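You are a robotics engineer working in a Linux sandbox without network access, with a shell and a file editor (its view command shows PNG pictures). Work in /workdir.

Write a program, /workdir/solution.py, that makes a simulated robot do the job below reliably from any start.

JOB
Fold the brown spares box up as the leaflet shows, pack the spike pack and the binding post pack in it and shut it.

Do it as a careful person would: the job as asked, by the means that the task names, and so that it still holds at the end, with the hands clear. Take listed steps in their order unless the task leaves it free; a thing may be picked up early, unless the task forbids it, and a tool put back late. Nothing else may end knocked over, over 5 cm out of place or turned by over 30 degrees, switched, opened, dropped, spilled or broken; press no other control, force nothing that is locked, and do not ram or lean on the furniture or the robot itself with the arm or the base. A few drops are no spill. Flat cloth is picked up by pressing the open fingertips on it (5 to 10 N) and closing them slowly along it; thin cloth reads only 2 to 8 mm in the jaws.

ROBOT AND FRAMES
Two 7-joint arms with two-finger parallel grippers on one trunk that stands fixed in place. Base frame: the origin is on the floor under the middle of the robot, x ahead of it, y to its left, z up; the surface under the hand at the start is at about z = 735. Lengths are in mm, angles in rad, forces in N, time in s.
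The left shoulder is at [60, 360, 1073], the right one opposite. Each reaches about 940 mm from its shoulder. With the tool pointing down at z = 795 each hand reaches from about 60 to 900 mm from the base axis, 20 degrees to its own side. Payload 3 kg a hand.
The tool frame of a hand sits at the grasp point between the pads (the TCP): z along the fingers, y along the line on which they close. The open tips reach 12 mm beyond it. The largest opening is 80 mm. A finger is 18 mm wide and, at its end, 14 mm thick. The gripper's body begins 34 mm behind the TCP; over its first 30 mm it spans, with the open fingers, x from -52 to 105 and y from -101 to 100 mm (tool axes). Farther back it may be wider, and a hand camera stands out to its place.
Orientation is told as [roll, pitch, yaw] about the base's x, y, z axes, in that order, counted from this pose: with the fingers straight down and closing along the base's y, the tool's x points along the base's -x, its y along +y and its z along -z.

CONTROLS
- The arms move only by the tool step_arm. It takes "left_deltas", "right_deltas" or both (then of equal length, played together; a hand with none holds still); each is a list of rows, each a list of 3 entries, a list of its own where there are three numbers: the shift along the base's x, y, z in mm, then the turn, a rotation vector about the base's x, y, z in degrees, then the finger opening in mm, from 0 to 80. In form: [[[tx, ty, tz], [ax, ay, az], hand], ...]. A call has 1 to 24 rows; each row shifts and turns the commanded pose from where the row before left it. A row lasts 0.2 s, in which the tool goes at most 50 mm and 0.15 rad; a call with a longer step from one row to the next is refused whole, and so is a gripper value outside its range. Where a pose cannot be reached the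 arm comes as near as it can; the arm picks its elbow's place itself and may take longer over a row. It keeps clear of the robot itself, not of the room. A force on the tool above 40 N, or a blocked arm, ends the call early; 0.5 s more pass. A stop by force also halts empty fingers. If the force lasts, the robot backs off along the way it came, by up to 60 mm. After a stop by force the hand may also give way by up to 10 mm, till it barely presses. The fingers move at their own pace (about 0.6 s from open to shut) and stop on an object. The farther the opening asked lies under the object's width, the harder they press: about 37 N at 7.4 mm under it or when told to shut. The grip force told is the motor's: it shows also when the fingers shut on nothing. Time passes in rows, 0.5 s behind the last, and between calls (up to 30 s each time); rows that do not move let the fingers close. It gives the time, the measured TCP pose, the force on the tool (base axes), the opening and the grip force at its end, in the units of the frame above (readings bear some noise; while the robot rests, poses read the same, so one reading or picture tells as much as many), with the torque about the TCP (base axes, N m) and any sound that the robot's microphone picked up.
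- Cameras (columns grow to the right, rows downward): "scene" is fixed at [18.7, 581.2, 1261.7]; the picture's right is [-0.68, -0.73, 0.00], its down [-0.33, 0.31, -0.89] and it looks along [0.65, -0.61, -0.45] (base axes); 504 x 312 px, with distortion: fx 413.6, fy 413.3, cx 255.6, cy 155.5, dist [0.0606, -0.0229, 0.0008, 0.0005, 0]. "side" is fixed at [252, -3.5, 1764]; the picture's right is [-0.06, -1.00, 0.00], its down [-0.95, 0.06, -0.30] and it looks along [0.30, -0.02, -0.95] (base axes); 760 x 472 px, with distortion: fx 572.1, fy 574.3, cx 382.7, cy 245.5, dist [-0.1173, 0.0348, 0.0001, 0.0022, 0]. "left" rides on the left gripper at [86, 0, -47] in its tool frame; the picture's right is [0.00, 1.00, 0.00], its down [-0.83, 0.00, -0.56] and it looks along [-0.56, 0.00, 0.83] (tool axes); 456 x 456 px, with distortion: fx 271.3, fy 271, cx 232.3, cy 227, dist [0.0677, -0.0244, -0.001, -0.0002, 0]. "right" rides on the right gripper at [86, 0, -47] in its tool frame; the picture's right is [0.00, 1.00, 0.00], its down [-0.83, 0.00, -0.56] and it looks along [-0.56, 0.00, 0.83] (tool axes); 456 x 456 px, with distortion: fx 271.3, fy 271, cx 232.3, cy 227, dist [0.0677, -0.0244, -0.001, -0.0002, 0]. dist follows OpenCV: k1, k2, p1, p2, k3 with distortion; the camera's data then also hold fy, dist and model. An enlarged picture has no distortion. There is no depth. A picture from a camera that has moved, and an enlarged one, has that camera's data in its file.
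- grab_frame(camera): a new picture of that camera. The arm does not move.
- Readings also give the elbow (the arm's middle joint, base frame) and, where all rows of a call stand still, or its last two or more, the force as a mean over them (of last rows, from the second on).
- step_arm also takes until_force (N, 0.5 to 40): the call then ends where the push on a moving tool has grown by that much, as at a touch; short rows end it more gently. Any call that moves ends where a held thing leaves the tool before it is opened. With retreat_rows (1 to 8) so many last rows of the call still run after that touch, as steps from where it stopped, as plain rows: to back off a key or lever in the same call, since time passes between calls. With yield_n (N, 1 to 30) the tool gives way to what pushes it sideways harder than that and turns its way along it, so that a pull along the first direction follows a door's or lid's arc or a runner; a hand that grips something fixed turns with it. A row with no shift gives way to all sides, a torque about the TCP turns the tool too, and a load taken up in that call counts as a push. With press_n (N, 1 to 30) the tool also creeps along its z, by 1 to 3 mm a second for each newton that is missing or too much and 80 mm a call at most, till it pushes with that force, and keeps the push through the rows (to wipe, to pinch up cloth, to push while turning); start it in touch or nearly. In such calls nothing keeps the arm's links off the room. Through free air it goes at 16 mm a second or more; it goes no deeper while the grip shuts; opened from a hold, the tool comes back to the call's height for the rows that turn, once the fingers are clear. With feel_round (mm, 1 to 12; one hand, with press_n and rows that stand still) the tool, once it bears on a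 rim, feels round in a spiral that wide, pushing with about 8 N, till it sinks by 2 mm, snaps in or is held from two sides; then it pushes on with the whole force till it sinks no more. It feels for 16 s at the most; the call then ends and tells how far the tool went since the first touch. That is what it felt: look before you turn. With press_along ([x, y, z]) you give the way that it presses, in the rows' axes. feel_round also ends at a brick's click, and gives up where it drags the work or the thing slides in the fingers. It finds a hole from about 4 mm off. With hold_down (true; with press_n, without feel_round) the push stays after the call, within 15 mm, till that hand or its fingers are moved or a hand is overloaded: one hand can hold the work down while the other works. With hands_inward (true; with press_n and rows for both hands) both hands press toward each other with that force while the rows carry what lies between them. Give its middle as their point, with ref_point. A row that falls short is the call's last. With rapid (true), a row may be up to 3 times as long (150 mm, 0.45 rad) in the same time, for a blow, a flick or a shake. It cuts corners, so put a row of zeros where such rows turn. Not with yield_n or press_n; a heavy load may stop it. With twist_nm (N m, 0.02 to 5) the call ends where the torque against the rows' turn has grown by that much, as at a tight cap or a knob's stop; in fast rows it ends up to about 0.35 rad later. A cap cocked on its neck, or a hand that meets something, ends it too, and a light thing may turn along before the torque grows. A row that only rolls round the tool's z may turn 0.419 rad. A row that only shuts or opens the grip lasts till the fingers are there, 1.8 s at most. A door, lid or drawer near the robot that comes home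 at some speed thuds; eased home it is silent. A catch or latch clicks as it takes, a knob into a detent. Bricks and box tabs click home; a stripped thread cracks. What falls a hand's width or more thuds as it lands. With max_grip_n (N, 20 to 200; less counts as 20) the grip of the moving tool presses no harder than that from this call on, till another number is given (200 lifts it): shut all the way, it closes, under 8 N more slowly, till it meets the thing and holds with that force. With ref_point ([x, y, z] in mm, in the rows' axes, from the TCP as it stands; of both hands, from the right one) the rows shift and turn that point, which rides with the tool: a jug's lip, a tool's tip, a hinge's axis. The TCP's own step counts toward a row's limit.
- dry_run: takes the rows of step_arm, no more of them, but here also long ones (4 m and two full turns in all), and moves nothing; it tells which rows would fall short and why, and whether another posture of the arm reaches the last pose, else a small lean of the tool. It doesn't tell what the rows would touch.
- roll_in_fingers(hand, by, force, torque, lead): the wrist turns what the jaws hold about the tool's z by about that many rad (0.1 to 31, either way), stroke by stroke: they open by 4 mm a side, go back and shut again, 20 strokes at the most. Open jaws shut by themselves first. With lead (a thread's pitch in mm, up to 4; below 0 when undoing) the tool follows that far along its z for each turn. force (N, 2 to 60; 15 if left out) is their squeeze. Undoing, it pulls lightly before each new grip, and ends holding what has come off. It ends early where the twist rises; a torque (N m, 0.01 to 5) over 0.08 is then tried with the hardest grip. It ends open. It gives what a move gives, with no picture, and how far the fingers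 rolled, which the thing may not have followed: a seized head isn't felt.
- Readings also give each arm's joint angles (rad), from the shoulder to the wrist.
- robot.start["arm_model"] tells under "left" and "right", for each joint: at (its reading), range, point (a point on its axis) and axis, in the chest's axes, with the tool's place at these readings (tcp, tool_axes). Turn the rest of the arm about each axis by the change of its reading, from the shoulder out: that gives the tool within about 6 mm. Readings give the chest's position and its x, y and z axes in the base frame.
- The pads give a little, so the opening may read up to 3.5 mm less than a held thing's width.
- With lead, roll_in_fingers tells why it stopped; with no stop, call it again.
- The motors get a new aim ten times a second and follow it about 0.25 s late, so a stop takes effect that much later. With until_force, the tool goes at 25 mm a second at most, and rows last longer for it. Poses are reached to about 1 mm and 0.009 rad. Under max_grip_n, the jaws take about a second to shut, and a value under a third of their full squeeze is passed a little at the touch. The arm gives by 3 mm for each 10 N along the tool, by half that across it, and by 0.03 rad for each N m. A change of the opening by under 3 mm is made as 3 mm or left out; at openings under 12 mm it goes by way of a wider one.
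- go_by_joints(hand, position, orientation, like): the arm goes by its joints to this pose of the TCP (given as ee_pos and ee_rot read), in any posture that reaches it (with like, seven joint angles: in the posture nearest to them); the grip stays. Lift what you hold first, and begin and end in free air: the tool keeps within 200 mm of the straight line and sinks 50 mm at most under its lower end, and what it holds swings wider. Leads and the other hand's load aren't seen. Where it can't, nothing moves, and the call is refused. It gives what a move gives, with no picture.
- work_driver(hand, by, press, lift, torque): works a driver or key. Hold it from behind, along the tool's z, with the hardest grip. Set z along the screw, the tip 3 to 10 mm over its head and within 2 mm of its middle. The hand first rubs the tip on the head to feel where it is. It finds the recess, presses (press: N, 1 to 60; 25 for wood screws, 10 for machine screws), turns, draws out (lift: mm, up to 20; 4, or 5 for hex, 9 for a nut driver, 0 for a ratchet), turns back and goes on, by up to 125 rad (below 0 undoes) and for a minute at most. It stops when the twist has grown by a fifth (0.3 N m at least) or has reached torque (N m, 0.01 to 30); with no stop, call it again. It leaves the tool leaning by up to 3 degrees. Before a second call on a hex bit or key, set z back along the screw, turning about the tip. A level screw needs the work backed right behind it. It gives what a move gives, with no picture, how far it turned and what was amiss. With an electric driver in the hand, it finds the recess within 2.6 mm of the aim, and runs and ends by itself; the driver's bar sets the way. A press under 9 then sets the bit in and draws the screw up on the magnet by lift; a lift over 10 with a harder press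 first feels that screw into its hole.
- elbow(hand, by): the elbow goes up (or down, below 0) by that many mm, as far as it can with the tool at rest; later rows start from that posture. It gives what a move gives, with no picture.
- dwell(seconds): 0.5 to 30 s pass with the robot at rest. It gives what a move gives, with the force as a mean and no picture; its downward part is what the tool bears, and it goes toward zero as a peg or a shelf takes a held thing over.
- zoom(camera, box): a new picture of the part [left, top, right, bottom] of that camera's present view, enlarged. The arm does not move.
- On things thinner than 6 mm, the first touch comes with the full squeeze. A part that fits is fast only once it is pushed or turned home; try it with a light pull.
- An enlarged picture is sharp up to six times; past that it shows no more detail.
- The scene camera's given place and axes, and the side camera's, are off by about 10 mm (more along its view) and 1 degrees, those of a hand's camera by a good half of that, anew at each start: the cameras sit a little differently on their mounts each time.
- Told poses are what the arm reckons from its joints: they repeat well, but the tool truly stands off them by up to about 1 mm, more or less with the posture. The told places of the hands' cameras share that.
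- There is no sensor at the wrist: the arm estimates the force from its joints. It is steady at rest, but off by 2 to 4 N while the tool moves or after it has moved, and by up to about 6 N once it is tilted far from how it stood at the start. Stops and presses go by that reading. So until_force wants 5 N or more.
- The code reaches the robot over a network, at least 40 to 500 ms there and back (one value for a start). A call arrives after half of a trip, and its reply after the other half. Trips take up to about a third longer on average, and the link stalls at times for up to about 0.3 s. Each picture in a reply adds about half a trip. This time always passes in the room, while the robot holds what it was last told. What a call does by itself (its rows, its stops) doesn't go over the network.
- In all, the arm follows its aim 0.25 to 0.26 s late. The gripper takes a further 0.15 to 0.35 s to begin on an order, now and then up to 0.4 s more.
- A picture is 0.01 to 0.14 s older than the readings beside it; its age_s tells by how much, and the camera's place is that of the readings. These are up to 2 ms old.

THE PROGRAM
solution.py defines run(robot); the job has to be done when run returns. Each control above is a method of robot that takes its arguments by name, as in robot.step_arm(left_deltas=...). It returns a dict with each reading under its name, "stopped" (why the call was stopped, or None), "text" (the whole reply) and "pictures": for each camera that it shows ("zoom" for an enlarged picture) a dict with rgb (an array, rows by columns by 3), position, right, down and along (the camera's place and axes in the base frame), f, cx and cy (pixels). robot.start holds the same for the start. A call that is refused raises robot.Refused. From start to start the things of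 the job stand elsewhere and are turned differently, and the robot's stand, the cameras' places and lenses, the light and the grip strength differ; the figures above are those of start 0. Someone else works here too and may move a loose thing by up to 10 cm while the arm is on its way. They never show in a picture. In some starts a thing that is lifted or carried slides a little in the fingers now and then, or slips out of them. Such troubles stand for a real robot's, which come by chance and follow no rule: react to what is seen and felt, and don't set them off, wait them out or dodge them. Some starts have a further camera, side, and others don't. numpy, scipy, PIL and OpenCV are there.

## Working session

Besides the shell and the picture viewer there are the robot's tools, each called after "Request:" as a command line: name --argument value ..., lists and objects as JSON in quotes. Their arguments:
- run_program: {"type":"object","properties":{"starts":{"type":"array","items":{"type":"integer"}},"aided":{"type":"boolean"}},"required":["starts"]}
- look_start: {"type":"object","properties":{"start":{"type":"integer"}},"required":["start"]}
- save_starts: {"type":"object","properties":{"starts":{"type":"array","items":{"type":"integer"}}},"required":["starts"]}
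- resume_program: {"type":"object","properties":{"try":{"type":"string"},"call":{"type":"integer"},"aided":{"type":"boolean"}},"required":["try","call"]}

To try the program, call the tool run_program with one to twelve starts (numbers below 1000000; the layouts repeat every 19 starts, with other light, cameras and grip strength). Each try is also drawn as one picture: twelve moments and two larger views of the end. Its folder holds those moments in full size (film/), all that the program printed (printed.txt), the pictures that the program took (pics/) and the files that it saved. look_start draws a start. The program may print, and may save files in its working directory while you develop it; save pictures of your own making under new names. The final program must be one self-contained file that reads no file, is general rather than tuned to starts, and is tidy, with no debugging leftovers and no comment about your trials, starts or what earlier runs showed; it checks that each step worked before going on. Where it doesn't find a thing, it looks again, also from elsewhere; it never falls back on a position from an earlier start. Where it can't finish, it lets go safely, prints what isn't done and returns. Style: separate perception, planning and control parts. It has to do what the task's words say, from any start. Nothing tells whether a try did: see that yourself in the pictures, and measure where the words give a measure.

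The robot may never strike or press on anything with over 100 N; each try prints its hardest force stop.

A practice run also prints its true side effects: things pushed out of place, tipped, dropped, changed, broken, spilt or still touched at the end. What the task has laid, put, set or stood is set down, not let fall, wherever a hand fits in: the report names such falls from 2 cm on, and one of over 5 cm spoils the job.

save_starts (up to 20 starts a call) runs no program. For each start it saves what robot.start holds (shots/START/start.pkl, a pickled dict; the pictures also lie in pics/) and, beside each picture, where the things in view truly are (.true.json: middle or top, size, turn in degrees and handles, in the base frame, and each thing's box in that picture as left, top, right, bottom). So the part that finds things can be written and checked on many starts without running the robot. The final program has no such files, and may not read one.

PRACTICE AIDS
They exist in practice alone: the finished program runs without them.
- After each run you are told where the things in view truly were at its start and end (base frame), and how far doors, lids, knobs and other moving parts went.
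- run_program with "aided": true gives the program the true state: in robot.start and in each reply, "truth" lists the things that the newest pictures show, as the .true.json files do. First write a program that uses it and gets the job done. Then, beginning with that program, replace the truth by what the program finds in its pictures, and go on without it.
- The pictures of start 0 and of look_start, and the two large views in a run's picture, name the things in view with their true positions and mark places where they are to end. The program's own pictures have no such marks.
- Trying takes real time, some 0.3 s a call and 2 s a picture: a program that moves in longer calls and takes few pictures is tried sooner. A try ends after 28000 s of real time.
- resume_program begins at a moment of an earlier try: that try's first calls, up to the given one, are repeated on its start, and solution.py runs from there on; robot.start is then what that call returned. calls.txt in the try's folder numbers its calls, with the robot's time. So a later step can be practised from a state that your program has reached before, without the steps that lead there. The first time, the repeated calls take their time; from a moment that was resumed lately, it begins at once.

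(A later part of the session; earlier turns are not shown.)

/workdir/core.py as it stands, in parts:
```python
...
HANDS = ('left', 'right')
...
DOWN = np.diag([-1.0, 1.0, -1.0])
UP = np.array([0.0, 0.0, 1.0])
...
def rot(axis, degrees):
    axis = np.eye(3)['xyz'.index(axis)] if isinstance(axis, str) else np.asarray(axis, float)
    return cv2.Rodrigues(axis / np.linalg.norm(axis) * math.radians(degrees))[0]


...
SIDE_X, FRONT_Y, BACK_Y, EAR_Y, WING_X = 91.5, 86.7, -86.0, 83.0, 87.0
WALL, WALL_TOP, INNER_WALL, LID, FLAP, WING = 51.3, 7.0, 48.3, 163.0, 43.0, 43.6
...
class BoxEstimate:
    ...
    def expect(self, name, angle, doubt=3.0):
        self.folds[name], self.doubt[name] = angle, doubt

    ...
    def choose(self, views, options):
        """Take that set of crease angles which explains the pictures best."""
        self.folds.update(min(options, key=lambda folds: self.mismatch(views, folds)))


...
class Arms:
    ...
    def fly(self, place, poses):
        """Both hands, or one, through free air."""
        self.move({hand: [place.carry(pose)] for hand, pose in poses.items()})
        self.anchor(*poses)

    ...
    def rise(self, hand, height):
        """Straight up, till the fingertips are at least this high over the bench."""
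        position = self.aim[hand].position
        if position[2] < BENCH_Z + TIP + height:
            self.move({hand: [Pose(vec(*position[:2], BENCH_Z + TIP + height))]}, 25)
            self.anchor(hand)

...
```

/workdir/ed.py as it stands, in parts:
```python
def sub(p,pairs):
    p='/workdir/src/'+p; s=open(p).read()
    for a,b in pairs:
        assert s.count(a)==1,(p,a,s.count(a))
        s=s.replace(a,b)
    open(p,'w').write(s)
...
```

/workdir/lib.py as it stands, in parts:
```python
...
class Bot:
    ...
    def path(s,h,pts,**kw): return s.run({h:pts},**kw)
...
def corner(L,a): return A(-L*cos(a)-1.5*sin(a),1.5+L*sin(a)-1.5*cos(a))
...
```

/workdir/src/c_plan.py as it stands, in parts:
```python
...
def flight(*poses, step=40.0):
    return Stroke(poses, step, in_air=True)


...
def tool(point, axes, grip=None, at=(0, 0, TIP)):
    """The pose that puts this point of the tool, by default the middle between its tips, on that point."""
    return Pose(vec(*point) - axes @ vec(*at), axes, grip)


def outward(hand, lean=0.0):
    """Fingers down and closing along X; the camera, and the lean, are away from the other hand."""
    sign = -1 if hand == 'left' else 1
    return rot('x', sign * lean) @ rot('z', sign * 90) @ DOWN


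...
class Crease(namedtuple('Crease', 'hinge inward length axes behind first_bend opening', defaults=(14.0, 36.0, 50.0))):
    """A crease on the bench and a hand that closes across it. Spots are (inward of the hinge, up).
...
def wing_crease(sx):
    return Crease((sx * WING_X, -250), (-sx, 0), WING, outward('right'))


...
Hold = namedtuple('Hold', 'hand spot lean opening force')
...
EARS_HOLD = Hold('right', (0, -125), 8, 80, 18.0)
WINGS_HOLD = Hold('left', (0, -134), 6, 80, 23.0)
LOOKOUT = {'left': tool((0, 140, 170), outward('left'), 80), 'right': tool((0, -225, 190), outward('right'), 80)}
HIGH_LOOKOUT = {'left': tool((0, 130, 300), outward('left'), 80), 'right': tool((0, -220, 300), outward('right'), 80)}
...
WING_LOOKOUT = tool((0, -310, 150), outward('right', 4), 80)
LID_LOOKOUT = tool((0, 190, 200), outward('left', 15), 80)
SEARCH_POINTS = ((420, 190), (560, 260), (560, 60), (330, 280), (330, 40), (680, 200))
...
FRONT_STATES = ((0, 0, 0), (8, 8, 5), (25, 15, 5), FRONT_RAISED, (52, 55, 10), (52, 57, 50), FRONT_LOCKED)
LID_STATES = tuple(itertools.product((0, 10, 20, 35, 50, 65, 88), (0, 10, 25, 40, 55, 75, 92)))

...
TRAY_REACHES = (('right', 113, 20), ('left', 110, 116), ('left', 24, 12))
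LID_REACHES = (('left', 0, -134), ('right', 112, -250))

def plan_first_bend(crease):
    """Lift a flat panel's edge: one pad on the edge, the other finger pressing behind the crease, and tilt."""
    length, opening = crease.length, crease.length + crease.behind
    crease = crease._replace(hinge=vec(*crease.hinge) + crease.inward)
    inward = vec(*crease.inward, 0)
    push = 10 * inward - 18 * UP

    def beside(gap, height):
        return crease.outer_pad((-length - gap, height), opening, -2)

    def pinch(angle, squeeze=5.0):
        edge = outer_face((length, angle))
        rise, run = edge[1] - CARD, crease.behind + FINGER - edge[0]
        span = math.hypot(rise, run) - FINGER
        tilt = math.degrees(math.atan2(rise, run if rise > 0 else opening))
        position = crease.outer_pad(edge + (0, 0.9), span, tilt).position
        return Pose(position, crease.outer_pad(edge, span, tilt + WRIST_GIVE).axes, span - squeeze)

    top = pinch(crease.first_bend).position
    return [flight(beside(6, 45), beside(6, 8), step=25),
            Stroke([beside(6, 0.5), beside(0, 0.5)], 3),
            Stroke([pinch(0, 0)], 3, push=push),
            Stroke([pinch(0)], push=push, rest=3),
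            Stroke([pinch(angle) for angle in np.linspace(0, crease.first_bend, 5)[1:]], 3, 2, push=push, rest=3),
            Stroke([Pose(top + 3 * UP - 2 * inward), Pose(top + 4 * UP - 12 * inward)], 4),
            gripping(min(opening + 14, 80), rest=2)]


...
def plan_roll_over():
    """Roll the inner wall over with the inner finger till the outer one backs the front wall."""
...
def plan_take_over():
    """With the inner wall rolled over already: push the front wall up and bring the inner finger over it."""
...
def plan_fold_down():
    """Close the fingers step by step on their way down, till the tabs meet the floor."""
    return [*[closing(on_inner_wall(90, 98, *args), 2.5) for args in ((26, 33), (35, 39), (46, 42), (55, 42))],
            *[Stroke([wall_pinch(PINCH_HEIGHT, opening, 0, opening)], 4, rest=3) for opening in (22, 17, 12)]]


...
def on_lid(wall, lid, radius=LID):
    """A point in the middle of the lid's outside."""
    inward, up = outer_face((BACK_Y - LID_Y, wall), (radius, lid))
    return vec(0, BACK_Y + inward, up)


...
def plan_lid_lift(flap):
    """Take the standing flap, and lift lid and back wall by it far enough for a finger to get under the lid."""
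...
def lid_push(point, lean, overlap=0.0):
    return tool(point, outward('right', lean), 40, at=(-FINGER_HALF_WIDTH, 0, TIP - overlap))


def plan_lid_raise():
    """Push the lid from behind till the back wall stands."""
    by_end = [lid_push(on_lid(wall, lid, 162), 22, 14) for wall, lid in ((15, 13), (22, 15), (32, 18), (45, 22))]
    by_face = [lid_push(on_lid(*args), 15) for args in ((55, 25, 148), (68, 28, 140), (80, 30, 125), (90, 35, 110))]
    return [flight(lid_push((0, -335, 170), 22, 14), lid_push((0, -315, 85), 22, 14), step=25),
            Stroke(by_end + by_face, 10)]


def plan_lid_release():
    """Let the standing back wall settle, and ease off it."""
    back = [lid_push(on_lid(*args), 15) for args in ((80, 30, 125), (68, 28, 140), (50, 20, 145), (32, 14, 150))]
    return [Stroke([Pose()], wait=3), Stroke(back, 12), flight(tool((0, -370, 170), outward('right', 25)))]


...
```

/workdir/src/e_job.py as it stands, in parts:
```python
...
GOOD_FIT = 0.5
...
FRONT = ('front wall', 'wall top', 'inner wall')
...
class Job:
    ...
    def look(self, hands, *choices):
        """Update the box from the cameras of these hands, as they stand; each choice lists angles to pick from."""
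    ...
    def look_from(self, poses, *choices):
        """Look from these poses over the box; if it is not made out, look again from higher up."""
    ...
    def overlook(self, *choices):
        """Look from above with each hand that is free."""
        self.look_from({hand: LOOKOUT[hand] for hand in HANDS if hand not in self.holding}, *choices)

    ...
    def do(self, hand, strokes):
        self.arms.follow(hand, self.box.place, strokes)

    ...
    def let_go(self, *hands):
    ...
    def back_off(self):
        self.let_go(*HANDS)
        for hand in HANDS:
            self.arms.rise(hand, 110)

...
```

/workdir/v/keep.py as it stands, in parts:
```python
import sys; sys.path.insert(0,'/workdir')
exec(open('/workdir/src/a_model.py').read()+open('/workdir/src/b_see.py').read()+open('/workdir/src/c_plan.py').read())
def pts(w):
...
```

```bash
cd /workdir && cat src/e_job.py
```

```text
# ======================================================================== the job

GOOD_FIT = 0.5
TRIES = 6
FRONT = ('front wall', 'wall top', 'inner wall')


def angles(name, low, high, step=4.0):
    return [{name: angle} for angle in np.arange(low, high + 0.1, step)]


class Job:
    """The steps of the job. Each looks before it acts, checks what came of it and tries again if need be."""

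    def __init__(self, robot):
        self.arms = Arms(robot)
        self.cameras = {hand: Camera() for hand in HANDS}
        self.box = BoxEstimate()
        self.bench = None
        self.packs = {}
        self.holding = {}

    def steps(self):
        return [('find the blank', self.survey),
                ('lay the blank square', self.lay_out),
                ('fold the sides up', self.fold_sides),
                ('fold the ears in', self.fold_ears),
                ('roll the front wall over and lock its tabs', self.lock_front),
                ('crease the flap', self.crease_flap),
                ('crease the wings', self.crease_wings),
                ('raise the back wall', self.raise_back),
                ('pack the two packs', self.pack_all),
                ('shut the lid', self.shut)]

    def repeat(self, what, is_done, action, check):
        """Act and check till it is done. After trouble both hands let go, and the check says how things stand."""
        for _ in range(TRIES):
            if is_done():
                return
            try:
                action()
                check()
            except Trouble as trouble:
                print(f'{what}: {trouble}')
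                self.back_off()
                check()
        if not is_done():
            raise Trouble(f'{what}: no success in {TRIES} tries')

    # ---------------------------------------------------------------- looking

    def view(self, hand):
        return View(self.cameras[hand], self.arms.picture(hand), list(self.arms.solids(hand)))

    def look(self, hands, *choices):
        """Update the box from the cameras of these hands, as they stand; each choice lists angles to pick from."""
        views = [self.view(hand) for hand in hands]
        place, folds = self.box.place, dict(self.box.folds)
        for anywhere in (False, True):
            if anywhere:
                self.box.search(views, place.yaw + np.arange(-40, 41, 4))
                self.box.fit(views, (24, 14, 7))
            for options in choices:
                self.box.choose(views, options)
            if self.box.fit(views) >= GOOD_FIT:
                return views
            self.box.place, self.box.folds = place, dict(folds)
        raise Trouble('the box is not where and how it was expected')

    def look_from(self, poses, *choices):
        """Look from these poses over the box; if it is not made out, look again from higher up."""
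        for hand in poses:
            self.arms.rise(hand, 110)
        self.arms.fly(self.box.place, poses)
        try:
            views = self.look(list(poses), *choices)
        except Trouble:
            self.back_off()
            self.arms.fly(self.box.place, HIGH_LOOKOUT)
            views = self.look(HANDS, *choices)
        self.note_packs(views)

    def overlook(self, *choices):
        """Look from above with each hand that is free."""
        self.look_from({hand: LOOKOUT[hand] for hand in HANDS if hand not in self.holding}, *choices)

    def approach(self, hand, pose):
        """Hover at a pose in the box's frame and look again, till the box is found where it was expected."""
        self.let_go(hand)
        self.arms.rise(hand, 90)
        for _ in range(TRIES):
            place = self.box.place
            self.do(hand, [flight(pose)])
            self.look([hand])
            if math.dist(place[:2], self.box.place[:2]) < 12 and abs(place.yaw - self.box.place.yaw) < 5:
                return
        raise Trouble('the box does not stay in its place')

    # ---------------------------------------------------------------- holding

    def do(self, hand, strokes):
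        self.arms.follow(hand, self.box.place, strokes)

    def hold(self, hold):
        """Press the card on the bench with the open fingertips."""
        if self.holding.get(hold.hand) == hold:
            return
        self.approach(hold.hand, hold_pose(hold, 100))
        self.check_place()
        self.do(hold.hand, [flight(hold_pose(hold, 8), step=25)])
        self.holding[hold.hand] = hold
        self.arms.bear_down(hold.hand, self.box.place, hold_pose(hold, 0), hold.force)

    def grip_side(self):
        if self.holding.get('right') == 'side':
            return
        self.approach('right', side_grip_pose(-95, 110, 44))
        self.check_place()
        self.holding['right'] = 'side'
        self.do('right', plan_side_grip())
        if not 1.0 < self.arms.opening('right') < 9:
            raise Trouble('the side is not in the fingers')

    def grip_front(self):
        if self.holding.get('left') == 'front wall':
            return
        self.approach('left', wall_pinch(110, grip=44))
        self.holding['left'] = 'front wall'
        self.do('left', plan_front_grip())
        if not 5 < self.arms.opening('left') < 13:
            raise Trouble('the front wall is not in the fingers')

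    def hold_wall_top(self, lean):
        if self.holding.get('left') == 'wall top':
            return
        self.approach('left', wall_top_pose(130, 0))
        self.check_place()
        self.holding['left'] = 'wall top'
        self.do('left', plan_wall_top_hold(lean))

    def let_go(self, *hands):
        for hand in hands:
            held = self.holding.pop(hand, None)
            if held in PACK_SIZE and self.arms.opening(hand) > 15:
                self.arms.lower(hand, 6)
            if held is not None or self.arms.aim[hand].grip < 30:
                self.arms.open_up(hand)
                self.arms.rise(hand, 90)

    def back_off(self):
        self.let_go(*HANDS)
        for hand in HANDS:
            self.arms.rise(hand, 110)

    # ---------------------------------------------------------------- finding and laying out

    def survey(self):
        for points in SURVEY_POINTS:
            self.arms.fly(BASE, {hand: tool(point, DOWN, 80) for hand, point in zip(HANDS, points)})
            wide = [self.view(hand) for hand in HANDS]
            self.box.search(wide, range(-90, 91, 4))
            if self.box.fit(wide) < 0.3:
                continue
            close = []
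            for poses in CALIBRATION_POSES:
                self.arms.fly(self.box.place, dict(zip(HANDS, poses)))
                close += [self.view(hand) for hand in HANDS]
            if self.box.fit(wide + close, cameras=list(self.cameras.values())) > 0.72:
                self.bench = Bench(wide + close, list(panel_solids(self.box.place, self.box.folds)))
                self.note_packs(wide + close)
                return
            for camera in self.cameras.values():
                camera.mount = np.zeros(6)
        raise Trouble('the blank was not found')

    def is_locked(self):
        return self.box.folds['front wall'] > 80

    def work_place(self):
        return work_place(self.box.place, self.bench.edge, LID_REACHES if self.is_locked() else TRAY_REACHES)

    def is_in_place(self, slack=6.0):
        place, goal = self.box.place, self.work_place()
        return abs(place.x - goal.x) < slack and abs(place.y - goal.y) < 2 * slack and abs(place.yaw) < slack / 2

    def check_place(self):
        if not self.is_in_place(ROOM_TO_DRIFT):
            raise Trouble('the box has left its place')

    def pack_to_move(self):
        """A pack, if any, that lies where room is needed or where the hand cannot stand upright, and a place for it."""
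        for name in PACK_SIZE:
            if name not in self.packs:
                self.search_pack(name)
        goal = self.work_place()
        needed = room_needed(self.box.place, goal, work_place(goal, self.bench.edge, LID_REACHES))
        for name, place in sorted(self.packs.items(), key=lambda item: -item[1].y):
            if room_left(pack_rim(name, place), needed) < 6 or stretch('left', place) > REACH:
                others = [self.packs[other] for other in PACK_SIZE if other != name]
                spot = parking_place(name, place, needed, self.bench, others, goal.x + 130)
                if math.dist(spot[:2], place[:2]) > 8 or abs(wrap(spot.yaw - place.yaw, 180)) > 15:
                    return name, spot
        return None

    def lay_out(self, slack=6.0):
        """Move the packs out of the way, and slide the blank square to where both hands reach all of it."""
        for _ in range(2 * TRIES):
            try:
                if errand := self.pack_to_move():
                    name, spot = errand
                    self.put(name, self.pick(name), spot, 38.0)
                elif self.is_in_place(slack):
                    return
                else:
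                    self.slide(self.work_place())
            except Trouble as trouble:
                print(f'laying out: {trouble}')
                self.back_off()
            self.overlook()
        self.check_place()

    def slide(self, goal):
        """Drag the blank under the fingertips of both hands; it lags behind them by about a quarter."""
        self.back_off()
        before = self.box.place
        self.look_from(slide_poses(110))
        place = self.box.place
        if math.dist(before[:2], place[:2]) > 12:
            return

        def pressed(frames):
            return {hand: [self.arms.pushing(hand, frame.carry(pose), -9 * UP) for frame in frames]
                    for hand, pose in slide_poses(CARD).items()}

        self.arms.fly(place, slide_poses(30))
        self.arms.fly(place, slide_poses(10))
        self.arms.move(pressed([place]), 3)
        places = [place.toward(goal, share) for share in np.linspace(0, 1.25, 7)[1:]]
        self.arms.move(pressed(places), 2.2, 2)
        self.box.place = goal
        self.arms.fly(places[-1], slide_poses(60))

    def draw_tray(self, slack=6.0):
        """Draw the tray by its front wall to where the left hand reaches the back wall."""
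        for _ in range(TRIES):
            if self.is_in_place(slack):
                return
            self.grip_front()
            self.let_go('right')
            place, goal, aim = self.box.place, self.work_place(), self.arms.aim['left']
            held = Pose(place.from_base(aim.position), place.axes.T @ aim.axes)
            self.arms.move({'left': [goal.carry(held), Pose(), Pose()]}, 6, 1)
            self.box.place = goal
            self.overlook()

    # ---------------------------------------------------------------- the packs

    def floor_at(self, place):
        inside = gap_to((SIDE_X, BACK_Y, FRONT_Y), self.box.place.from_base(place.origin)[None]) < 0
        return CARD if inside else 0.0

    def see_pack(self, view, name):
        found = find_pack(view, name)
        if found and self.floor_at(found.place):
            found = find_pack(view, name, CARD)
        if found and found.place.x > self.bench.edge and stretch('left', found.place) < REACH + 200:
            return found
        return None

    def note_packs(self, views):
        """A pack that is seen from afar near its known place keeps that place."""
        for name in PACK_SIZE:
            found = [item for view in views if (item := self.see_pack(view, name))]
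            if found:
                place = min(found, key=lambda item: item.miss).place
                if name not in self.packs or math.dist(place[:2], self.packs[name][:2]) > 15:
                    self.packs[name] = facing_robot(place)

    def search_pack(self, name):
        self.let_go('left')
        self.arms.rise('left', 200)
        for x, y in SEARCH_POINTS:
            self.arms.fly(BASE, {'left': tool((x, y, 260), DOWN, 80)})
            self.note_packs([self.view('left')])
            if name in self.packs:
                return
        raise Trouble(f'the {name} was not found')

    def close_in(self, name):
        """Bring the left hand down over a pack, looking anew at each height."""
        self.let_go('left')
        heights = [110, 55]
        for _ in range(2 * TRIES):
            if name not in self.packs:
                self.search_pack(name)
            place = self.packs[name]
            self.arms.rise('left', heights[0])
            height = max(heights[0], 75) if self.floor_at(place) else heights[0]
            self.arms.fly(BASE, {'left': pack_pose(place, height, PACK_SIZE[name][1] + 26)})
            found = self.see_pack(self.view('left'), name)
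            if found is None:
                del self.packs[name]
            else:
                self.packs[name] = found.place._replace(yaw=place.yaw + wrap(found.place.yaw - place.yaw, 180))
            if found is None or math.dist(found.place[:2], place[:2]) > 12:
                heights = [110, 55]
            elif not (heights := heights[1:]):
                return self.packs[name]
        raise Trouble(f'the {name} was not seen from close by')

    def pick(self, name):
        """Take a pack across its width; tell the hand's pose in the pack's frame."""
        place = self.close_in(name)
        floor = self.floor_at(place)
        grasp = pack_pose(place, floor + grasp_height(place, PACK_SIZE[name][1] + 26))
        self.arms.follow('left', BASE, [flight(pack_pose(place, floor + 36), step=15), Stroke([grasp], 5, guard=14)])
        self.holding['left'] = name
        self.arms.follow('left', BASE, [gripping(0, rest=5)])
        self.check_grasp(name)
        return Pose(place.from_base(grasp.position) - floor * UP, place.axes.T @ grasp.axes)

    def check_grasp(self, name):
        if abs(self.arms.opening('left') - PACK_SIZE[name][1]) > 7:
            raise Trouble(f'the {name} is not in the fingers')

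    def put(self, name, grasp, spot, clearance):
        """Carry the held pack with its underside this high, and set it down."""
        def at(place, height):
            return place.carry(grasp._replace(position=grasp.position + height * UP))

        floor = self.floor_at(spot)
        for stroke in (flight(at(self.packs[name], clearance), step=15), flight(at(spot, clearance), step=25),
                       flight(at(spot, floor + 18), step=15)):
            self.arms.follow('left', BASE, [stroke])
            self.check_grasp(name)
        with suppress(Touch):
            self.arms.follow('left', BASE, [Stroke([at(spot, floor - 1)], 4, guard=9)])
        self.packs[name] = spot
        del self.holding['left']
        self.arms.follow('left', BASE, [gripping(PACK_SIZE[name][1] + 10, rest=3), flight(at(spot, 100), step=25)])

    def is_packed(self, name):
        return name in self.packs and leaves_room_for_lid(self.box.place.from_base(pack_rim(name, self.packs[name])))

    def stow(self, name):
        self.draw_tray(ROOM_TO_DRIFT)
        self.let_go('left')
        others = [self.box.place.from_base(place.origin) for other, place in self.packs.items()
                  if other != name and self.floor_at(place)]
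        spot, place = spot_in_box(others), self.box.place
        self.put(name, self.pick(name), Place(*place.to_base(spot)[:2], place.yaw - 90), 70.0)

    def look_into_box(self, name):
        self.packs.pop(name, None)
        self.look_from({'left': TRAY_LOOKOUT})

    def pack_all(self):
        for name in PACK_SIZE:
            self.repeat(f'packing the {name}', partial(self.is_packed, name), partial(self.stow, name),
                        partial(self.look_into_box, name))

    # ---------------------------------------------------------------- the tray

    def is_folded(self, name, least):
        return self.box.folds[name] > least

    def bend_and_fold(self, name, crease, top):
        """Start a panel if it lies flat, then fold it over; a second time a little farther."""
        self.approach('right', crease.hover(100))
        if self.box.folds[name] < 8:
            self.do('right', plan_first_bend(crease))
            self.box.expect(name, 0.35 * crease.first_bend, 8)
            self.do('right', [flight(crease.hover())])
            self.look(['right'])
            if self.box.folds[name] < 6:
                return
        if self.box.folds[name] > 0.45 * top:
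            top += 6
        self.do('right', plan_fold(crease, self.box.folds[name], top))
        self.box.expect(name, min(0.57 * top, 95), 5)

    def fold_side(self, sx):
        self.lay_out(ROOM_TO_DRIFT)
        self.hold(INNER_WALL_HOLD)
        self.bend_and_fold(side_name(sx), side_crease(sx), 168)

    def look_at_side(self, sx):
        name, ears = side_name(sx), [ear_name(sx, sy) for sy in (1, -1)]
        self.box.doubt.update(dict.fromkeys([name] + ears, 5))
        self.overlook([{name: a, **dict.fromkeys(ears, -20 if a > 80 else 0)} for a in range(0, 112, 4)],
                      *[angles(ear, -60, 10, 7) for ear in ears])

    def fold_sides(self):
        for sx in (1, -1):
            self.repeat(f'folding the {side_name(sx)}', partial(self.is_folded, side_name(sx), 85),
                        partial(self.fold_side, sx), partial(self.look_at_side, sx))

    def fold_ear(self, sx, sy):
        hand, hold = ('left', EARS_HOLD) if sy > 0 else ('right', INNER_WALL_HOLD)
        self.lay_out(ROOM_TO_DRIFT)
        self.hold(hold)
        self.approach(hand, ear_pose(hand, sx, sy, -18, 32, 64, 110))
        self.do(hand, plan_ear(hand, sx, sy))
        self.box.expect(ear_name(sx, sy), 86, 2)

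    def fold_ears(self):
        for sy, sx in itertools.product((-1, 1), (1, -1)):
            name = ear_name(sx, sy)
            self.repeat(f'folding the {name}', partial(self.is_folded, name, 70), partial(self.fold_ear, sx, sy),
                        partial(self.overlook, [{name: angle} for angle in (86, -40, -20, 0, 20)]))

    def expect_front(self, folds, doubt):
        for name, angle in zip(FRONT, folds):
            self.box.expect(name, angle, doubt)

    def roll_front(self):
        if not self.is_folded('front wall', 30):
            self.lay_out(ROOM_TO_DRIFT)
        self.grip_side()
        self.approach('left', tool((0, 170, 120), DOWN, 66))
        if not self.is_folded('front wall', 30):
            if sum(self.box.folds[name] for name in FRONT) < 12:
                self.do('left', plan_first_bend(INNER_WALL_CREASE))
            self.do('left', plan_front_wall())
            self.expect_front(FRONT_RAISED, 8)
            self.look(['left'], [dict(zip(FRONT, state)) for state in FRONT_STATES])
        if self.is_folded('front wall', 30):
            self.holding['left'] = 'front wall'
            rolled = self.box.folds['wall top'] + self.box.folds['inner wall'] > 85
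            self.do('left', (plan_take_over() if rolled else plan_roll_over()) + plan_fold_down())
            self.drive_tabs_home()

    def drive_tabs_home(self):
        self.do('left', [gripping(0, rest=4)])
        for _ in range(2 * TRIES):
            if self.arms.opening('left') < 12.5:
                break
            self.do('left', plan_tab_nudge(self.arms.opening('left')))
        else:
            raise Trouble('the inner wall did not close up to the front wall')
        self.do('left', plan_tab_push())
        self.arms.open_up('left')
        self.do('left', [flight(wall_pinch(75, grip=None), step=25), flight(seating_pose(WALL_HEIGHT + 8))])
        self.arms.bear_down('left', self.box.place, seating_pose(WALL_HEIGHT), 24)
        self.let_go('left')
        self.expect_front(FRONT_LOCKED, 2)

    def look_at_front(self):
        self.overlook([dict(zip(FRONT, state)) for state in FRONT_STATES])

    def lock_front(self):
        self.repeat('locking the front wall', self.is_locked, self.roll_front, self.look_at_front)
        self.expect_front(FRONT_LOCKED, 0)
        self.let_go('right')

    # ---------------------------------------------------------------- the lid

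    def fold_flap(self):
        self.draw_tray()
        self.grip_front()
        self.bend_and_fold('flap', FLAP_CREASE, 100)

    def look_at_flap(self):
        self.box.doubt['flap'] = 5
        self.look_from({'right': FLAP_CREASE.hover(130)}, angles('flap', 0, 100))

    def crease_flap(self):
        self.repeat('creasing the flap', partial(self.is_folded, 'flap', 46), self.fold_flap, self.look_at_flap)

    def fold_wing(self, sx):
        self.draw_tray(ROOM_TO_DRIFT / 2)
        self.arms.rise('right', 100)
        self.do('right', [flight(WING_LOOKOUT)])
        self.hold(WINGS_HOLD)
        self.bend_and_fold(wing_name(sx), wing_crease(sx), 168)

    def look_at_wing(self, sx):
        self.box.doubt[wing_name(sx)] = 5
        self.look_from({'right': WING_LOOKOUT}, angles(wing_name(sx), 0, 120))

    def crease_wings(self):
        for sx in (-1, 1):
            self.repeat(f'creasing the {wing_name(sx)}', partial(self.is_folded, wing_name(sx), 86),
                        partial(self.fold_wing, sx), partial(self.look_at_wing, sx))

    def look_at_lid(self):
        self.let_go('left')
        self.box.doubt.update({'back wall': 5, 'lid': 5, 'flap': 1})
        self.look_from({'left': LID_LOOKOUT}, [{'back wall': wall, 'lid': lid} for wall, lid in LID_STATES])

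    def lift_lid(self):
        self.draw_tray(ROOM_TO_DRIFT)
        self.hold_wall_top(25)
        if self.box.folds['back wall'] < 10:
            self.do('right', plan_lid_lift(75))
        self.do('right', plan_lid_raise() + plan_lid_release())

    def raise_back(self):
        self.repeat('raising the back wall', partial(self.is_folded, 'back wall', 30), self.lift_lid, self.look_at_lid)

    def close_lid(self):
        self.draw_tray(ROOM_TO_DRIFT)
        self.hold_wall_top(30)
        self.do('right', plan_lid_raise())
        del self.holding['left']
        self.do('left', [flight(wall_top_pose(85, 30)), flight(flap_push(150, 170, 15))])
        self.box.expect('back wall', 90, 2)
        self.box.expect('lid', 34, 5)
        self.look(['left'])
        self.do('right', plan_lid_lowering())
        self.box.expect('back wall', 87, 3)
        self.box.expect('lid', 71, 5)
        self.look(['left'])
        for hand, strokes in plan_tucking():
            self.do(hand, strokes)

    def shut(self):
        self.repeat('shutting the lid', partial(self.is_folded, 'lid', 85), self.close_lid, self.look_at_lid)


def run(robot):
    job = Job(robot)
    steps = job.steps()
    for number, (_, step) in enumerate(steps):
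        try:
            step()
        except (Trouble, robot.Refused) as trouble:
            print(f'Stopped: {trouble}. Not done: ' + '; '.join(name for name, _ in steps[number:]))
            break
    else:
        print('The box is folded up, packed and shut.')
    job.back_off()
```

```bash
cd /workdir && cat sh.py ctx.py build.py ed.py; grep -n "====" runs/066_start1/log.txt
```

```text
import sys,re,glob
# python3 sh.py run from to [nolook]
d=glob.glob(f'/workdir/runs/{sys.argv[1]}')[0]; a,b=int(sys.argv[2]),int(sys.argv[3]); keep=sys.argv[4].split(',') if len(sys.argv)>4 else None
n=0
for ln in open(d+'/log.txt'):
    m=re.match(r'\s*\[(\d+)\]',ln)
    if m: n=int(m.group(1))
    if a<=n<=b:
        ln=ln.strip()
        if keep is not None: ln=re.sub(r' (FS|NS|FF|NF|FB|NB|FW|WT|IW|BW|LID|FL|FWG|NWG)[=~]?-?\d+(/-?\d+)?',lambda m:m.group(0) if m.group(1) in keep else '',ln)
        print(ln.replace('the force on the tool passed its limit at','').replace('(the readings are from after the stop); the commanded pose is now the measured one','')[:170])
import sys,re,glob
# python3 ctx.py run pattern before after keep
d=glob.glob(f'/workdir/runs/{sys.argv[1]}')[0]; L=open(d+'/log.txt').read().split('\n'); b,a=int(sys.argv[3]),int(sys.argv[4]); keep=sys.argv[5].split(',')
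for i,l in enumerate(L):
    if re.search(sys.argv[2],l):
        for ln in L[max(i-b,0):i+a+1]:
            ln=re.sub(r' (FS|NS|FF|NF|FB|NB|FW|WT|IW|BW|LID|FL|FWG|NWG)[=~]?-?\d+(/-?\d+)?',lambda m:m.group(0) if m.group(1) in keep else '',ln.strip())
            print(ln.replace('the force on the tool passed its limit at','').replace('(the readings are from after the stop)','').replace('; the commanded pose is now the measured one','').replace(' | box',' |')[:140])
        print(); 
        if len(sys.argv)<=6: break
"""python3 build.py final | dev [last] | resume RUN STEP [last]"""
import sys,pickle,zlib,base64,glob
parts=['a_model','b_see','c_plan','d_ctl','e_job']
s=''.join(open(f'/workdir/src/{p}.py').read().rstrip('\n')+'\n\n\n' for p in parts).rstrip('\n')+'\n'
open('/workdir/core.py','w').write(s)
mode=sys.argv[1]
if mode!='final':
    res=None; a=sys.argv[2:]
    if mode=='resume':
        d=glob.glob(f'/workdir/runs/{a[0]}*')[0]; i,n,st=pickle.load(open(f'{d}/state{a[1]}.pkl','rb')); a=a[2:]
        res=(i,n,base64.b64encode(zlib.compress(pickle.dumps(st))).decode()); print('try',d.split('/')[-1],'call',n)
    s+=open('/workdir/src/z_dev.py').read()+f'\nLAST={int(a[0]) if a else 99}\nRESUME={res!r}\n'
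    import os
    if os.path.exists('/workdir/src/zz_extra.py'): s+=open('/workdir/src/zz_extra.py').read()
open('/workdir/solution.py','w').write(s); compile(s,'solution.py','exec')
def sub(p,pairs):
    p='/workdir/src/'+p; s=open(p).read()
    for a,b in pairs:
        assert s.count(a)==1,(p,a,s.count(a))
        s=s.replace(a,b)
    open(p,'w').write(s)
def between(p,a,b,new):
    p='/workdir/src/'+p; s=open(p).read(); i=s.index(a); j=s.index(b,i) if b else len(s); open(p,'w').write(s[:i]+new+s[j:])
1:==== 0 find the blank call 0
13:==== 1 lay the blank square call 12
71:==== 2 fold the sides up call 68
119:==== 3 fold the ears in call 114
180:==== 4 roll the front wall over and lock its tabs call 173
267:==== 5 crease the flap call 257
302:==== 6 crease the wings call 290
372:==== 7 raise the back wall call 354
402:==== 8 pack the two packs call 381
439:==== 9 shut the lid call 413
```

```bash
cd /workdir && python3 sh.py 066_start1 280 378 BW,LID,FL,FWG,NWG | cut -c1-190
```

```text
[280] 643s R(-1,-322,69.5) F0,-1,-1 w57 g0 | FL=13 | box 637 -12 -0.2
[281] LOOK r at 635 -11 0.2 err -1.7 0.7 0.4 q 0.79 FL13/13
[282] 645s R(0,-325,18.5) F0,-1,0 w50 g0 | FL=13 | box 637 -12 -0.2
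[283] 650s R(-1,-283,37.3) F0,-4,-0 w50 g2 | FL=80 | box 637 -11 -0.0
[284] 653s R(-1,-272,36.5) F1,-5,-0 w50 g1 | FL=96 | box 637 -11 -0.0
[285] 654s R(-1,-272,36.5) F1,-5,-0 w50 g1 | FL=96 | box 637 -11 -0.0
[286] 663s L(23,83,13.4) F-4,1,17 w9 g21 R(-1,-272,36.5) F1,-5,-1 w50 g1 | FL=97 | box 637 -11 -0.0
[287] 666s R(-2,-317,71.3) F0,-1,-0 w50 g0 | FL=56 | box 637 -11 -0.0
[288] 668s R(-1,-317,109.4) F-1,-2,-0 w50 g0 | FL=56 | box 637 -11 -0.0
[289] 670s R(-1,-322,130.2) F-0,-0,-0 w57 g0 | FL=56 | box 637 -11 -0.0
[290] LOOK r at 636 -8 0.1 err -1.2 2.8 0.2 q 0.98 FL54/56
[290] end of step at 636 -8 0.1 err -1.2 2.8 0.2 q  FL54/56
==== 6 crease the wings call 290
[291] 673s R(-1,-307,149.5) F-0,-1,-0 w80 g0 | FL=56 | box 637 -11 -0.0
[292] 676s L(23,83,13.0) F-2,0,-0 w33 g0 | FL=56 | box 637 -11 -0.1
[293] 678s L(23,83,89.6) F-2,1,-2 w33 g0 | FL=56 | box 637 -11 -0.1
[294] 679s L(23,83,89.7) F-3,0,-1 w33 g0 | FL=56 | box 637 -11 -0.1
[295] 682s L(-2,-131,105.0) F-2,1,0 w80 g0 | FL=56 | box 637 -11 -0.1
[296] LOOK l at 637 -9 0.1 err -0.5 1.7 0.2 q 0.96 FL56/56
[297] 684s L(1,-132,12.1) F-2,2,-1 w80 g0 | FL=56 | box 637 -11 -0.1
[298] 687s L(-1,-131,3.8) F-5,3,23 w80 g0 | FL=56 | box 638 -11 -0.2
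[299] 689s R(-109,-249,100.3) F0,0,0 w58 g0 | FL=56 | box 638 -11 -0.2
[300] LOOK r at 639 -9 -0.3 err 1.3 2.5 -0.1 q 0.61 FL54/56
[301] 692s R(-106,-247,9.0) F0,-0,1 w58 g0 | FL=56 | box 638 -11 -0.2
[302] 694s R(-100,-247,2.5) F-5,-2,5 w58 g0 | FL=56 | box 638 -11 -0.2
[303] 695s R(-100,-247,2.3) F-11,-1,16 w58 g0 | FL=56 | box 638 -11 -0.2
[304] 701s R(-100,-247,2.2) F-11,-1,16 w58 g11 | FL=56 | box 638 -11 -0.1
[305] 705s R(-97,-247,16.2) F-13,-3,14 w52 g6 | FL=56 NWG=35 | box 638 -11 0.1
[306] 707s R(-109,-247,21.7) F1,-1,-0 w49 g0 | FL=56 NWG=14 | box 638 -11 0.1
[307] 709s R(-109,-247,22.1) F1,-1,-0 w72 g0 | FL=56 NWG=14 | box 638 -11 0.1
[308] 711s R(-109,-247,70.3) F0,-1,-2 w58 g0 | FL=56 NWG=14 | box 638 -11 0.1
[309] LOOK r at 638 -8 0.2 err 0.8 2.9 0.0 q 0.65 FL55/56 NWG16/14
[310] 713s R(-111,-247,18.2) F0,-1,0 w50 g0 | FL=56 NWG=14 | box 638 -11 0.1
[311] 718s R(-71,-248,36.9) F-5,-2,-0 w51 g2 | FL=56 NWG=78 | box 638 -11 0.5
[312] 722s R(-38,-248,25.1) F-2,-1,5 w50 g1 | FL=56 NWG=137 | box 638 -11 0.5
[313] 724s R(-31,-247,11.4) F-0,-1,5 w50 g0 | FL=56 NWG=165 | box 638 -11 0.5
[314] 733s L(-1,-132,3.7) F-1,1,22 w80 g0 R(-31,-247,11.1) F0,-1,5 w50 g0 | FL=56 NWG=166 | box 638 -11 0.4
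[315] 738s R(-105,-247,72.2) F-0,-1,-1 w50 g0 | FL=56 NWG=96 | box 638 -11 0.4
[316] 739s R(-104,-247,109.1) F-1,-0,-1 w50 g0 | FL=56 NWG=96 | box 638 -11 0.4
[317] 741s R(-1,-307,150.2) F-0,-1,-0 w80 g0 | FL=56 NWG=96 | box 638 -11 0.4
[318] LOOK r at 638 -9 0.7 err 0.2 2.6 0.3 q 0.97 FL55/56 NWG96/96
[319] 743s R(2,-307,150.3) F-0,-1,-1 w80 g0 | FL=56 NWG=96 | box 638 -11 0.4
[320] 744s R(110,-247,99.9) F-0,-1,-0 w58 g0 | FL=56 NWG=96 | box 638 -11 0.4
[321] LOOK r at 637 -9 0.8 err -0.9 2.3 0.4 q 0.95 FL53/56 NWG96/96
[322] 746s R(109,-248,53.4) F1,-2,0 w58 g0 | FL=56 NWG=96 | box 638 -12 0.4
!! stopped in row 4 (left hand):  40 N 
PRINT creasing the far wing: stopped in row 4 (left hand):  40 N 
[323] 748s L(-1,-131,3.8) F-1,2,4 w80 g0 | FL=56 NWG=96 | box 638 -12 0.4
[324] 750s L(-1,-131,5.6) F-1,-0,1 w80 g0 | FL=56 NWG=96 | box 638 -12 0.4
!! left hand out of reach, approached as far as the arm can: row 1 (row 1: the arm would meet the other arm; short by 18.0 mm and 0.0 rad)
[325] 751s L(-1,-131,5.6) F-1,0,0 w80 g0 | FL=56 NWG=96 | box 638 -12 0.4
!! left hand out of reach, approached as far as the arm can: row 1 (row 1: the arm would meet the other arm; short by 21.0 mm and 0.0 rad)
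[326] 752s R(109,-247,111.8) F-0,-1,-1 w58 g0 | FL=56 NWG=96 | box 638 -12 0.4
[327] 755s R(1,-307,150.8) F-1,-0,-0 w80 g0 | FL=56 NWG=96 | box 638 -12 0.4
[328] LOOK r at 638 -9 0.6 err 0.1 2.6 0.2 q 0.99 FL54/56 FWG0/0 NWG96/96
[329] 757s R(0,-308,150.0) F0,-1,-0 w80 g0 | FL=56 NWG=96 | box 638 -12 0.4
[330] 759s L(-2,-131,91.3) F-2,1,-1 w80 g0 | FL=56 NWG=96 | box 638 -12 0.4
[331] 760s L(1,-132,104.2) F-2,1,-1 w80 g0 | FL=56 NWG=96 | box 638 -12 0.4
[332] LOOK l at 638 -10 0.5 err 0.0 1.7 0.1 q 0.95 FL57/56 FWG-1/0 NWG96/96
[333] 762s L(-0,-132,12.3) F-1,1,1 w80 g0 | FL=56 NWG=96 | box 638 -12 0.4
[334] 765s L(-0,-132,3.7) F-8,4,24 w80 g0 | FL=56 NWG=96 | box 638 -12 0.4
[335] 767s R(109,-247,100.4) F-1,-2,-0 w58 g0 | FL=56 NWG=96 | box 638 -12 0.4
[336] LOOK r at 637 -10 0.8 err -1.2 1.9 0.5 q 0.95 FL53/56 FWG1/0 NWG96/96
[337] 770s R(108,-249,9.2) F-1,-1,0 w58 g0 | FL=56 NWG=96 | box 638 -12 0.4
[338] 772s R(102,-247,3.0) F2,-1,2 w58 g0 | FL=56 NWG=96 | box 638 -12 0.4
[339] 773s R(102,-247,2.8) F11,-0,16 w58 g0 | FL=56 NWG=96 | box 638 -12 0.4
[340] 780s R(102,-247,2.9) F11,-1,16 w58 g11 | FL=56 NWG=96 | box 638 -12 0.4
[341] 784s R(98,-246,17.1) F15,-0,15 w52 g5 | FL=56 FWG=35 NWG=96 | box 639 -12 0.2
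[342] 786s R(109,-247,21.5) F-1,-1,-1 w49 g0 | FL=56 FWG=14 NWG=96 | box 639 -12 0.2
[343] 789s R(109,-247,21.3) F-1,-1,1 w71 g0 | FL=56 FWG=14 NWG=96 | box 639 -12 0.3
[344] 790s R(109,-247,68.7) F-0,-1,-1 w58 g0 | FL=56 FWG=14 NWG=96 | box 639 -12 0.3
[345] LOOK r at 638 -10 0.6 err -0.8 1.6 0.3 q 0.95 FL54/56 FWG17/14 NWG96/96
[346] 792s R(113,-248,18.4) F-0,-0,0 w50 g0 | FL=56 FWG=14 NWG=96 | box 639 -12 0.3
[347] 798s R(72,-246,36.8) F5,-2,-2 w51 g2 | FL=56 FWG=79 NWG=96 | box 639 -12 -0.0
[348] 801s R(40,-246,25.2) F3,-1,4 w50 g2 | FL=56 FWG=137 NWG=96 | box 639 -12 -0.0
[349] 804s R(33,-246,11.3) F1,-2,5 w50 g0 | FL=56 FWG=166 NWG=96 | box 639 -12 -0.0
[350] 813s L(0,-132,3.8) F-6,2,24 w80 g0 R(33,-246,10.9) F2,-1,4 w50 g0 | FL=56 FWG=167 NWG=96 | box 639 -12 -0.0
[351] 817s R(105,-246,72.1) F0,0,-2 w50 g0 | FL=56 FWG=98 NWG=96 | box 639 -12 -0.0
[352] 818s R(104,-245,109.0) F-0,-1,-0 w50 g0 | FL=56 FWG=98 NWG=96 | box 639 -12 -0.0
[353] 820s R(2,-307,149.6) F1,-1,0 w80 g0 | FL=56 FWG=98 NWG=96 | box 639 -12 -0.0
[354] LOOK r at 640 -10 0.2 err 0.7 2.1 0.2 q 1.00 FL55/56 FWG98/98 NWG96/96
[354] end of step at 640 -10 0.2 err 0.7 2.1 0.2 q  FL55/56 FWG98/98 NWG96/96
==== 7 raise the back wall call 354
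[355] 823s L(-0,-132,4.2) F-3,0,4 w80 g0 | FL=56 FWG=98 NWG=96 | box 639 -12 0.1
[356] 826s L(0,-131,91.2) F-1,0,-2 w80 g0 | FL=56 FWG=98 NWG=96 | box 639 -12 0.1
[357] 828s L(-0,81,129.0) F-2,2,-1 w40 g0 | FL=56 FWG=98 NWG=96 | box 639 -12 0.1
[358] LOOK l at 640 -11 0.3 err 0.1 1.4 0.1 q 1.00 FL55/56 FWG98/98 NWG96/96
[359] 830s L(-0,80,66.3) F-1,1,-2 w40 g0 | FL=56 FWG=98 NWG=96 | box 639 -12 0.1
[360] 832s L(0,81,56.4) F-2,1,2 w40 g0 | FL=56 FWG=98 NWG=96 | box 639 -12 0.2
[361] 837s R(2,-316,45.6) F-0,-0,0 w50 g0 | FL=56 FWG=98 NWG=96 | box 639 -12 0.2
[362] 838s R(1,-303,19.8) F-1,-1,0 w50 g0 | FL=56 FWG=98 NWG=96 | box 639 -12 0.2
[363] 841s R(1,-305,19.8) F0,-4,0 w3 g21 | FL=75 FWG=98 NWG=96 | box 639 -12 0.1
[364] 846s R(0,-203,188.9) F1,-3,1 w3 g21 | LID=18 FL=56 FWG=98 NWG=96 | box 640 -11 0.2
[365] 848s R(1,-159,210.5) F0,-3,-2 w3 g21 | LID=20 FL=53 FWG=98 NWG=96 | box 639 -11 0.0
[366] 854s L(1,81,56.3) F-3,3,4 w40 g0 R(1,-159,210.7) F0,-3,-2 w3 g21 | LID=19 FL=53 FWG=98 NWG=96 | box 640 -11 0.1
[367] 858s R(1,-259,143.3) F-0,-3,0 w3 g21 | LID=11 FL=55 FWG=98 NWG=96 | box 640 -11 0.1
[368] 860s R(1,-259,143.7) F0,-1,0 w40 g0 | LID=7 FL=54 FWG=98 NWG=96 | box 640 -11 0.1
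[369] 861s R(1,-258,203.8) F0,-1,-2 w40 g0 | LID=6 FL=54 FWG=98 NWG=96 | box 640 -11 0.1
[370] 865s R(1,-317,67.8) F0,0,2 w40 g0 | LID=6 FL=54 FWG=98 NWG=96 | box 640 -11 0.1
[371] 871s R(1,-150,186.3) F1,-2,0 w40 g0 | BW=62 LID=16 FL=22 FWG=98 NWG=96 | box 640 -12 -0.0
[372] 875s R(1,-31,144.3) F1,0,8 w40 g0 | BW=90 LID=35 FL=-87 FWG=98 NWG=96 | box 640 -12 -0.0
[373] 876s R(1,-31,144.2) F2,0,7 w40 g0 | BW=90 LID=35 FL=-87 FWG=98 NWG=96 | box 640 -12 0.1
[374] 880s L(0,81,56.4) F-2,2,4 w40 g0 R(1,-31,144.1) F1,0,7 w40 g0 | BW=90 LID=35 FL=-87 FWG=98 NWG=96 | box 640 -12 0.1
[375] 885s R(1,-241,133.1) F-0,0,1 w40 g0 | BW~90 LID=16 FL=-36 FWG=98 NWG=96 | box 640 -12 0.1
[376] 887s R(1,-368,169.7) F1,-1,0 w40 g0 | BW=42 LID=16 FL=-36 FWG~98 NWG~96 | box 639 -12 0.1
[377] 889s L(1,81,56.6) F-2,2,-2 w64 g0 | BW=42 LID=16 FL=-36 FWG~98 NWG~96 | box 639 -12 0.1
[378] 891s L(1,82,90.7) F-2,2,-2 w64 g0 | BW=42 LID=16 FL=-36 FWG~98 NWG~96 | box 639 -12 0.1
```

```bash
cd /workdir
cat > /tmp/e1.py <<'E'
import sys; sys.path.insert(0,'/workdir')
from ed import *
sub('c_plan.py',[
("return Crease((sx * WING_X, -250), (-sx, 0), WING, outward('right'))","return Crease((sx * WING_X, -262), (-sx, 0), WING, outward('right'))"),
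("WINGS_HOLD = Hold('left', (0, -134), 6, 80, 23.0)","WINGS_HOLD = Hold('left', (0, -134), 11, 80, 23.0)"),
("('right', 112, -250))","('right', 112, -262))"),
("push = 10 * inward - 18 * UP","push = 7.5 * inward - 18 * UP"),
("LID_LOOKOUT = tool((0, 190, 200), outward('left', 15), 80)",
 "LID_LOOKOUT = tool((-130, 110, 150), rot('z', -45) @ rot('y', -25) @ DOWN, 80)\nBEHIND_LID = tool((0, -370, 270), outward('right', 25), 40)"),
("LID_STATES = tuple(itertools.product((0, 10, 20, 35, 50, 65, 88), (0, 10, 25, 40, 55, 75, 92)))",
 "LID_STATES = ((0, 0), (10, 4), (19, 7), (30, 11), (40, 16), (46, 28), (50, 42), (53, 57), (68, 60), (83, 65), (85, 75),\n              (87, 84), (88, 93))"),
("""    by_end = [lid_push(on_lid(wall, lid, 162), 22, 14) for wall, lid in ((15, 13), (22, 15), (32, 18), (45, 22))]
""","""    by_end = [lid_push(on_lid(wall, lid, 162), lean, 12) for wall, lid, lean in
              ((16, 10, 45), (23, 14, 41), (33, 17, 33), (46, 21, 23))]
"""),
("    return [flight(lid_push((0, -335, 170), 22, 14), lid_push((0, -315, 85), 22, 14), step=25),",
 "    return [flight(lid_push((0, -340, 200), 30), lid_push((0, -312, 92), 45, 12), step=25),"),
("flight(tool((0, -370, 170), outward('right', 25)))]","flight(BEHIND_LID)]"),
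])
sub('e_job.py',[
("""            for options in choices:
                self.box.choose(views, options)
            if self.box.fit(views) >= GOOD_FIT:
                return views
""","""            for _ in range(2 if choices else 1):
                for options in choices:
                    self.box.choose(views, options)
                fit = self.box.fit(views)
            if fit >= GOOD_FIT:
                return views
"""),
("""        for hand in poses:
            self.arms.rise(hand, 110)
        self.arms.fly(self.box.place, poses)
        try:
            views = self.look(list(poses), *choices)
        except Trouble:
            self.back_off()
            self.arms.fly(self.box.place, HIGH_LOOKOUT)
""","""        for hand in poses:
            self.arms.rise(hand, 110)
        self.arms.fly(self.box.place, poses)
        try:
            views = self.look(list(poses), *choices)
        except Trouble:
            self.back_off()
            for hand in HANDS:
                self.arms.rise(hand, 270)
            self.arms.fly(self.box.place, HIGH_LOOKOUT)
"""),
("""        self.look_from({hand: LOOKOUT[hand] for hand in HANDS if hand not in self.holding}, *choices)
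""","""        poses = {**LOOKOUT, 'right': BEHIND_LID} if self.lid_angle() > 10 else LOOKOUT
        self.look_from({hand: poses[hand] for hand in HANDS if hand not in self.holding}, *choices)
"""),
("""    def back_off(self):
        self.let_go(*HANDS)
        for hand in HANDS:
            self.arms.rise(hand, 110)
""","""    def back_off(self):
        \"\"\"Both hands let go and rise, a free one first.\"\"\"
        for hand in sorted(HANDS, key=self.holding.__contains__):
            for _ in range(2):
                with suppress(Trouble):
                    self.let_go(hand)
                    self.arms.rise(hand, 110)
        if self.lid_angle() > 10:
            self.arms.rise('right', 270)
            self.arms.fly(self.box.place, {'right': BEHIND_LID})
"""),
("""            self.look(['left'], [dict(zip(FRONT, state)) for state in FRONT_STATES])
""","""            self.look(['left'], self.front_options())
"""),
("""            rolled = self.box.folds['wall top'] + self.box.folds['inner wall'] > 85
            self.do('left', (plan_take_over() if rolled else plan_roll_over()) + plan_fold_down())
""","""            rolled = self.box.folds['wall top'] + self.box.folds['inner wall'] > 85
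            self.do('left', plan_take_over() if rolled else plan_roll_over())
            self.front_states = FRONT_STATES[3:]
            self.do('left', plan_fold_down())
"""),
("""    def look_at_front(self):
        self.overlook([dict(zip(FRONT, state)) for state in FRONT_STATES])
""","""    def front_options(self):
        return [dict(zip(FRONT, state)) for state in self.front_states]

    def look_at_front(self):
        self.overlook(self.front_options())
"""),
("        self.holding = {}\n","        self.holding = {}\n        self.front_states = FRONT_STATES[:4]\n"),
("""    def look_at_lid(self):
        self.let_go('left')
        self.box.doubt.update({'back wall': 5, 'lid': 5, 'flap': 1})
        self.look_from({'left': LID_LOOKOUT}, [{'back wall': wall, 'lid': lid} for wall, lid in LID_STATES])
""","""    def lid_angle(self):
        return self.box.folds['back wall'] + self.box.folds['lid']

    def expect_lid(self, wall, lid, doubt=5.0):
        self.box.expect('back wall', wall, doubt)
        self.box.expect('lid', lid, doubt)

    def look_at_lid(self):
        self.let_go('left')
        self.look_from({'left': LID_LOOKOUT}, [{'back wall': wall, 'lid': lid} for wall, lid in LID_STATES])
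"""),
("""        if self.box.folds['back wall'] < 10:
            self.do('right', plan_lid_lift(75))
        self.do('right', plan_lid_raise() + plan_lid_release())
""","""        flat = self.lid_angle() < 18
        self.expect_lid(40, 16)
        self.do('right', (plan_lid_lift(75) if flat else []) + plan_lid_raise() + plan_lid_release())
"""),
("partial(self.is_folded, 'back wall', 30), self.lift_lid","lambda: self.lid_angle() > 42, self.lift_lid"),
("""        self.box.expect('back wall', 90, 2)
        self.box.expect('lid', 34, 5)
""","""        self.expect_lid(90, max(34, self.box.folds['lid']), 3)
"""),
("""        self.box.expect('back wall', 87, 3)
        self.box.expect('lid', 71, 5)
""","""        self.expect_lid(87, 71, 3)
"""),
("partial(self.is_folded, 'lid', 85), self.close_lid","lambda: self.lid_angle() > 176, self.close_lid"),
])
E
python3 /tmp/e1.py && python3 build.py resume 066_start1 6
```

```text
try 066_start1 call 290
```

```bash
cd /workdir && python3 build.py dev
```

```text
(no output)
```

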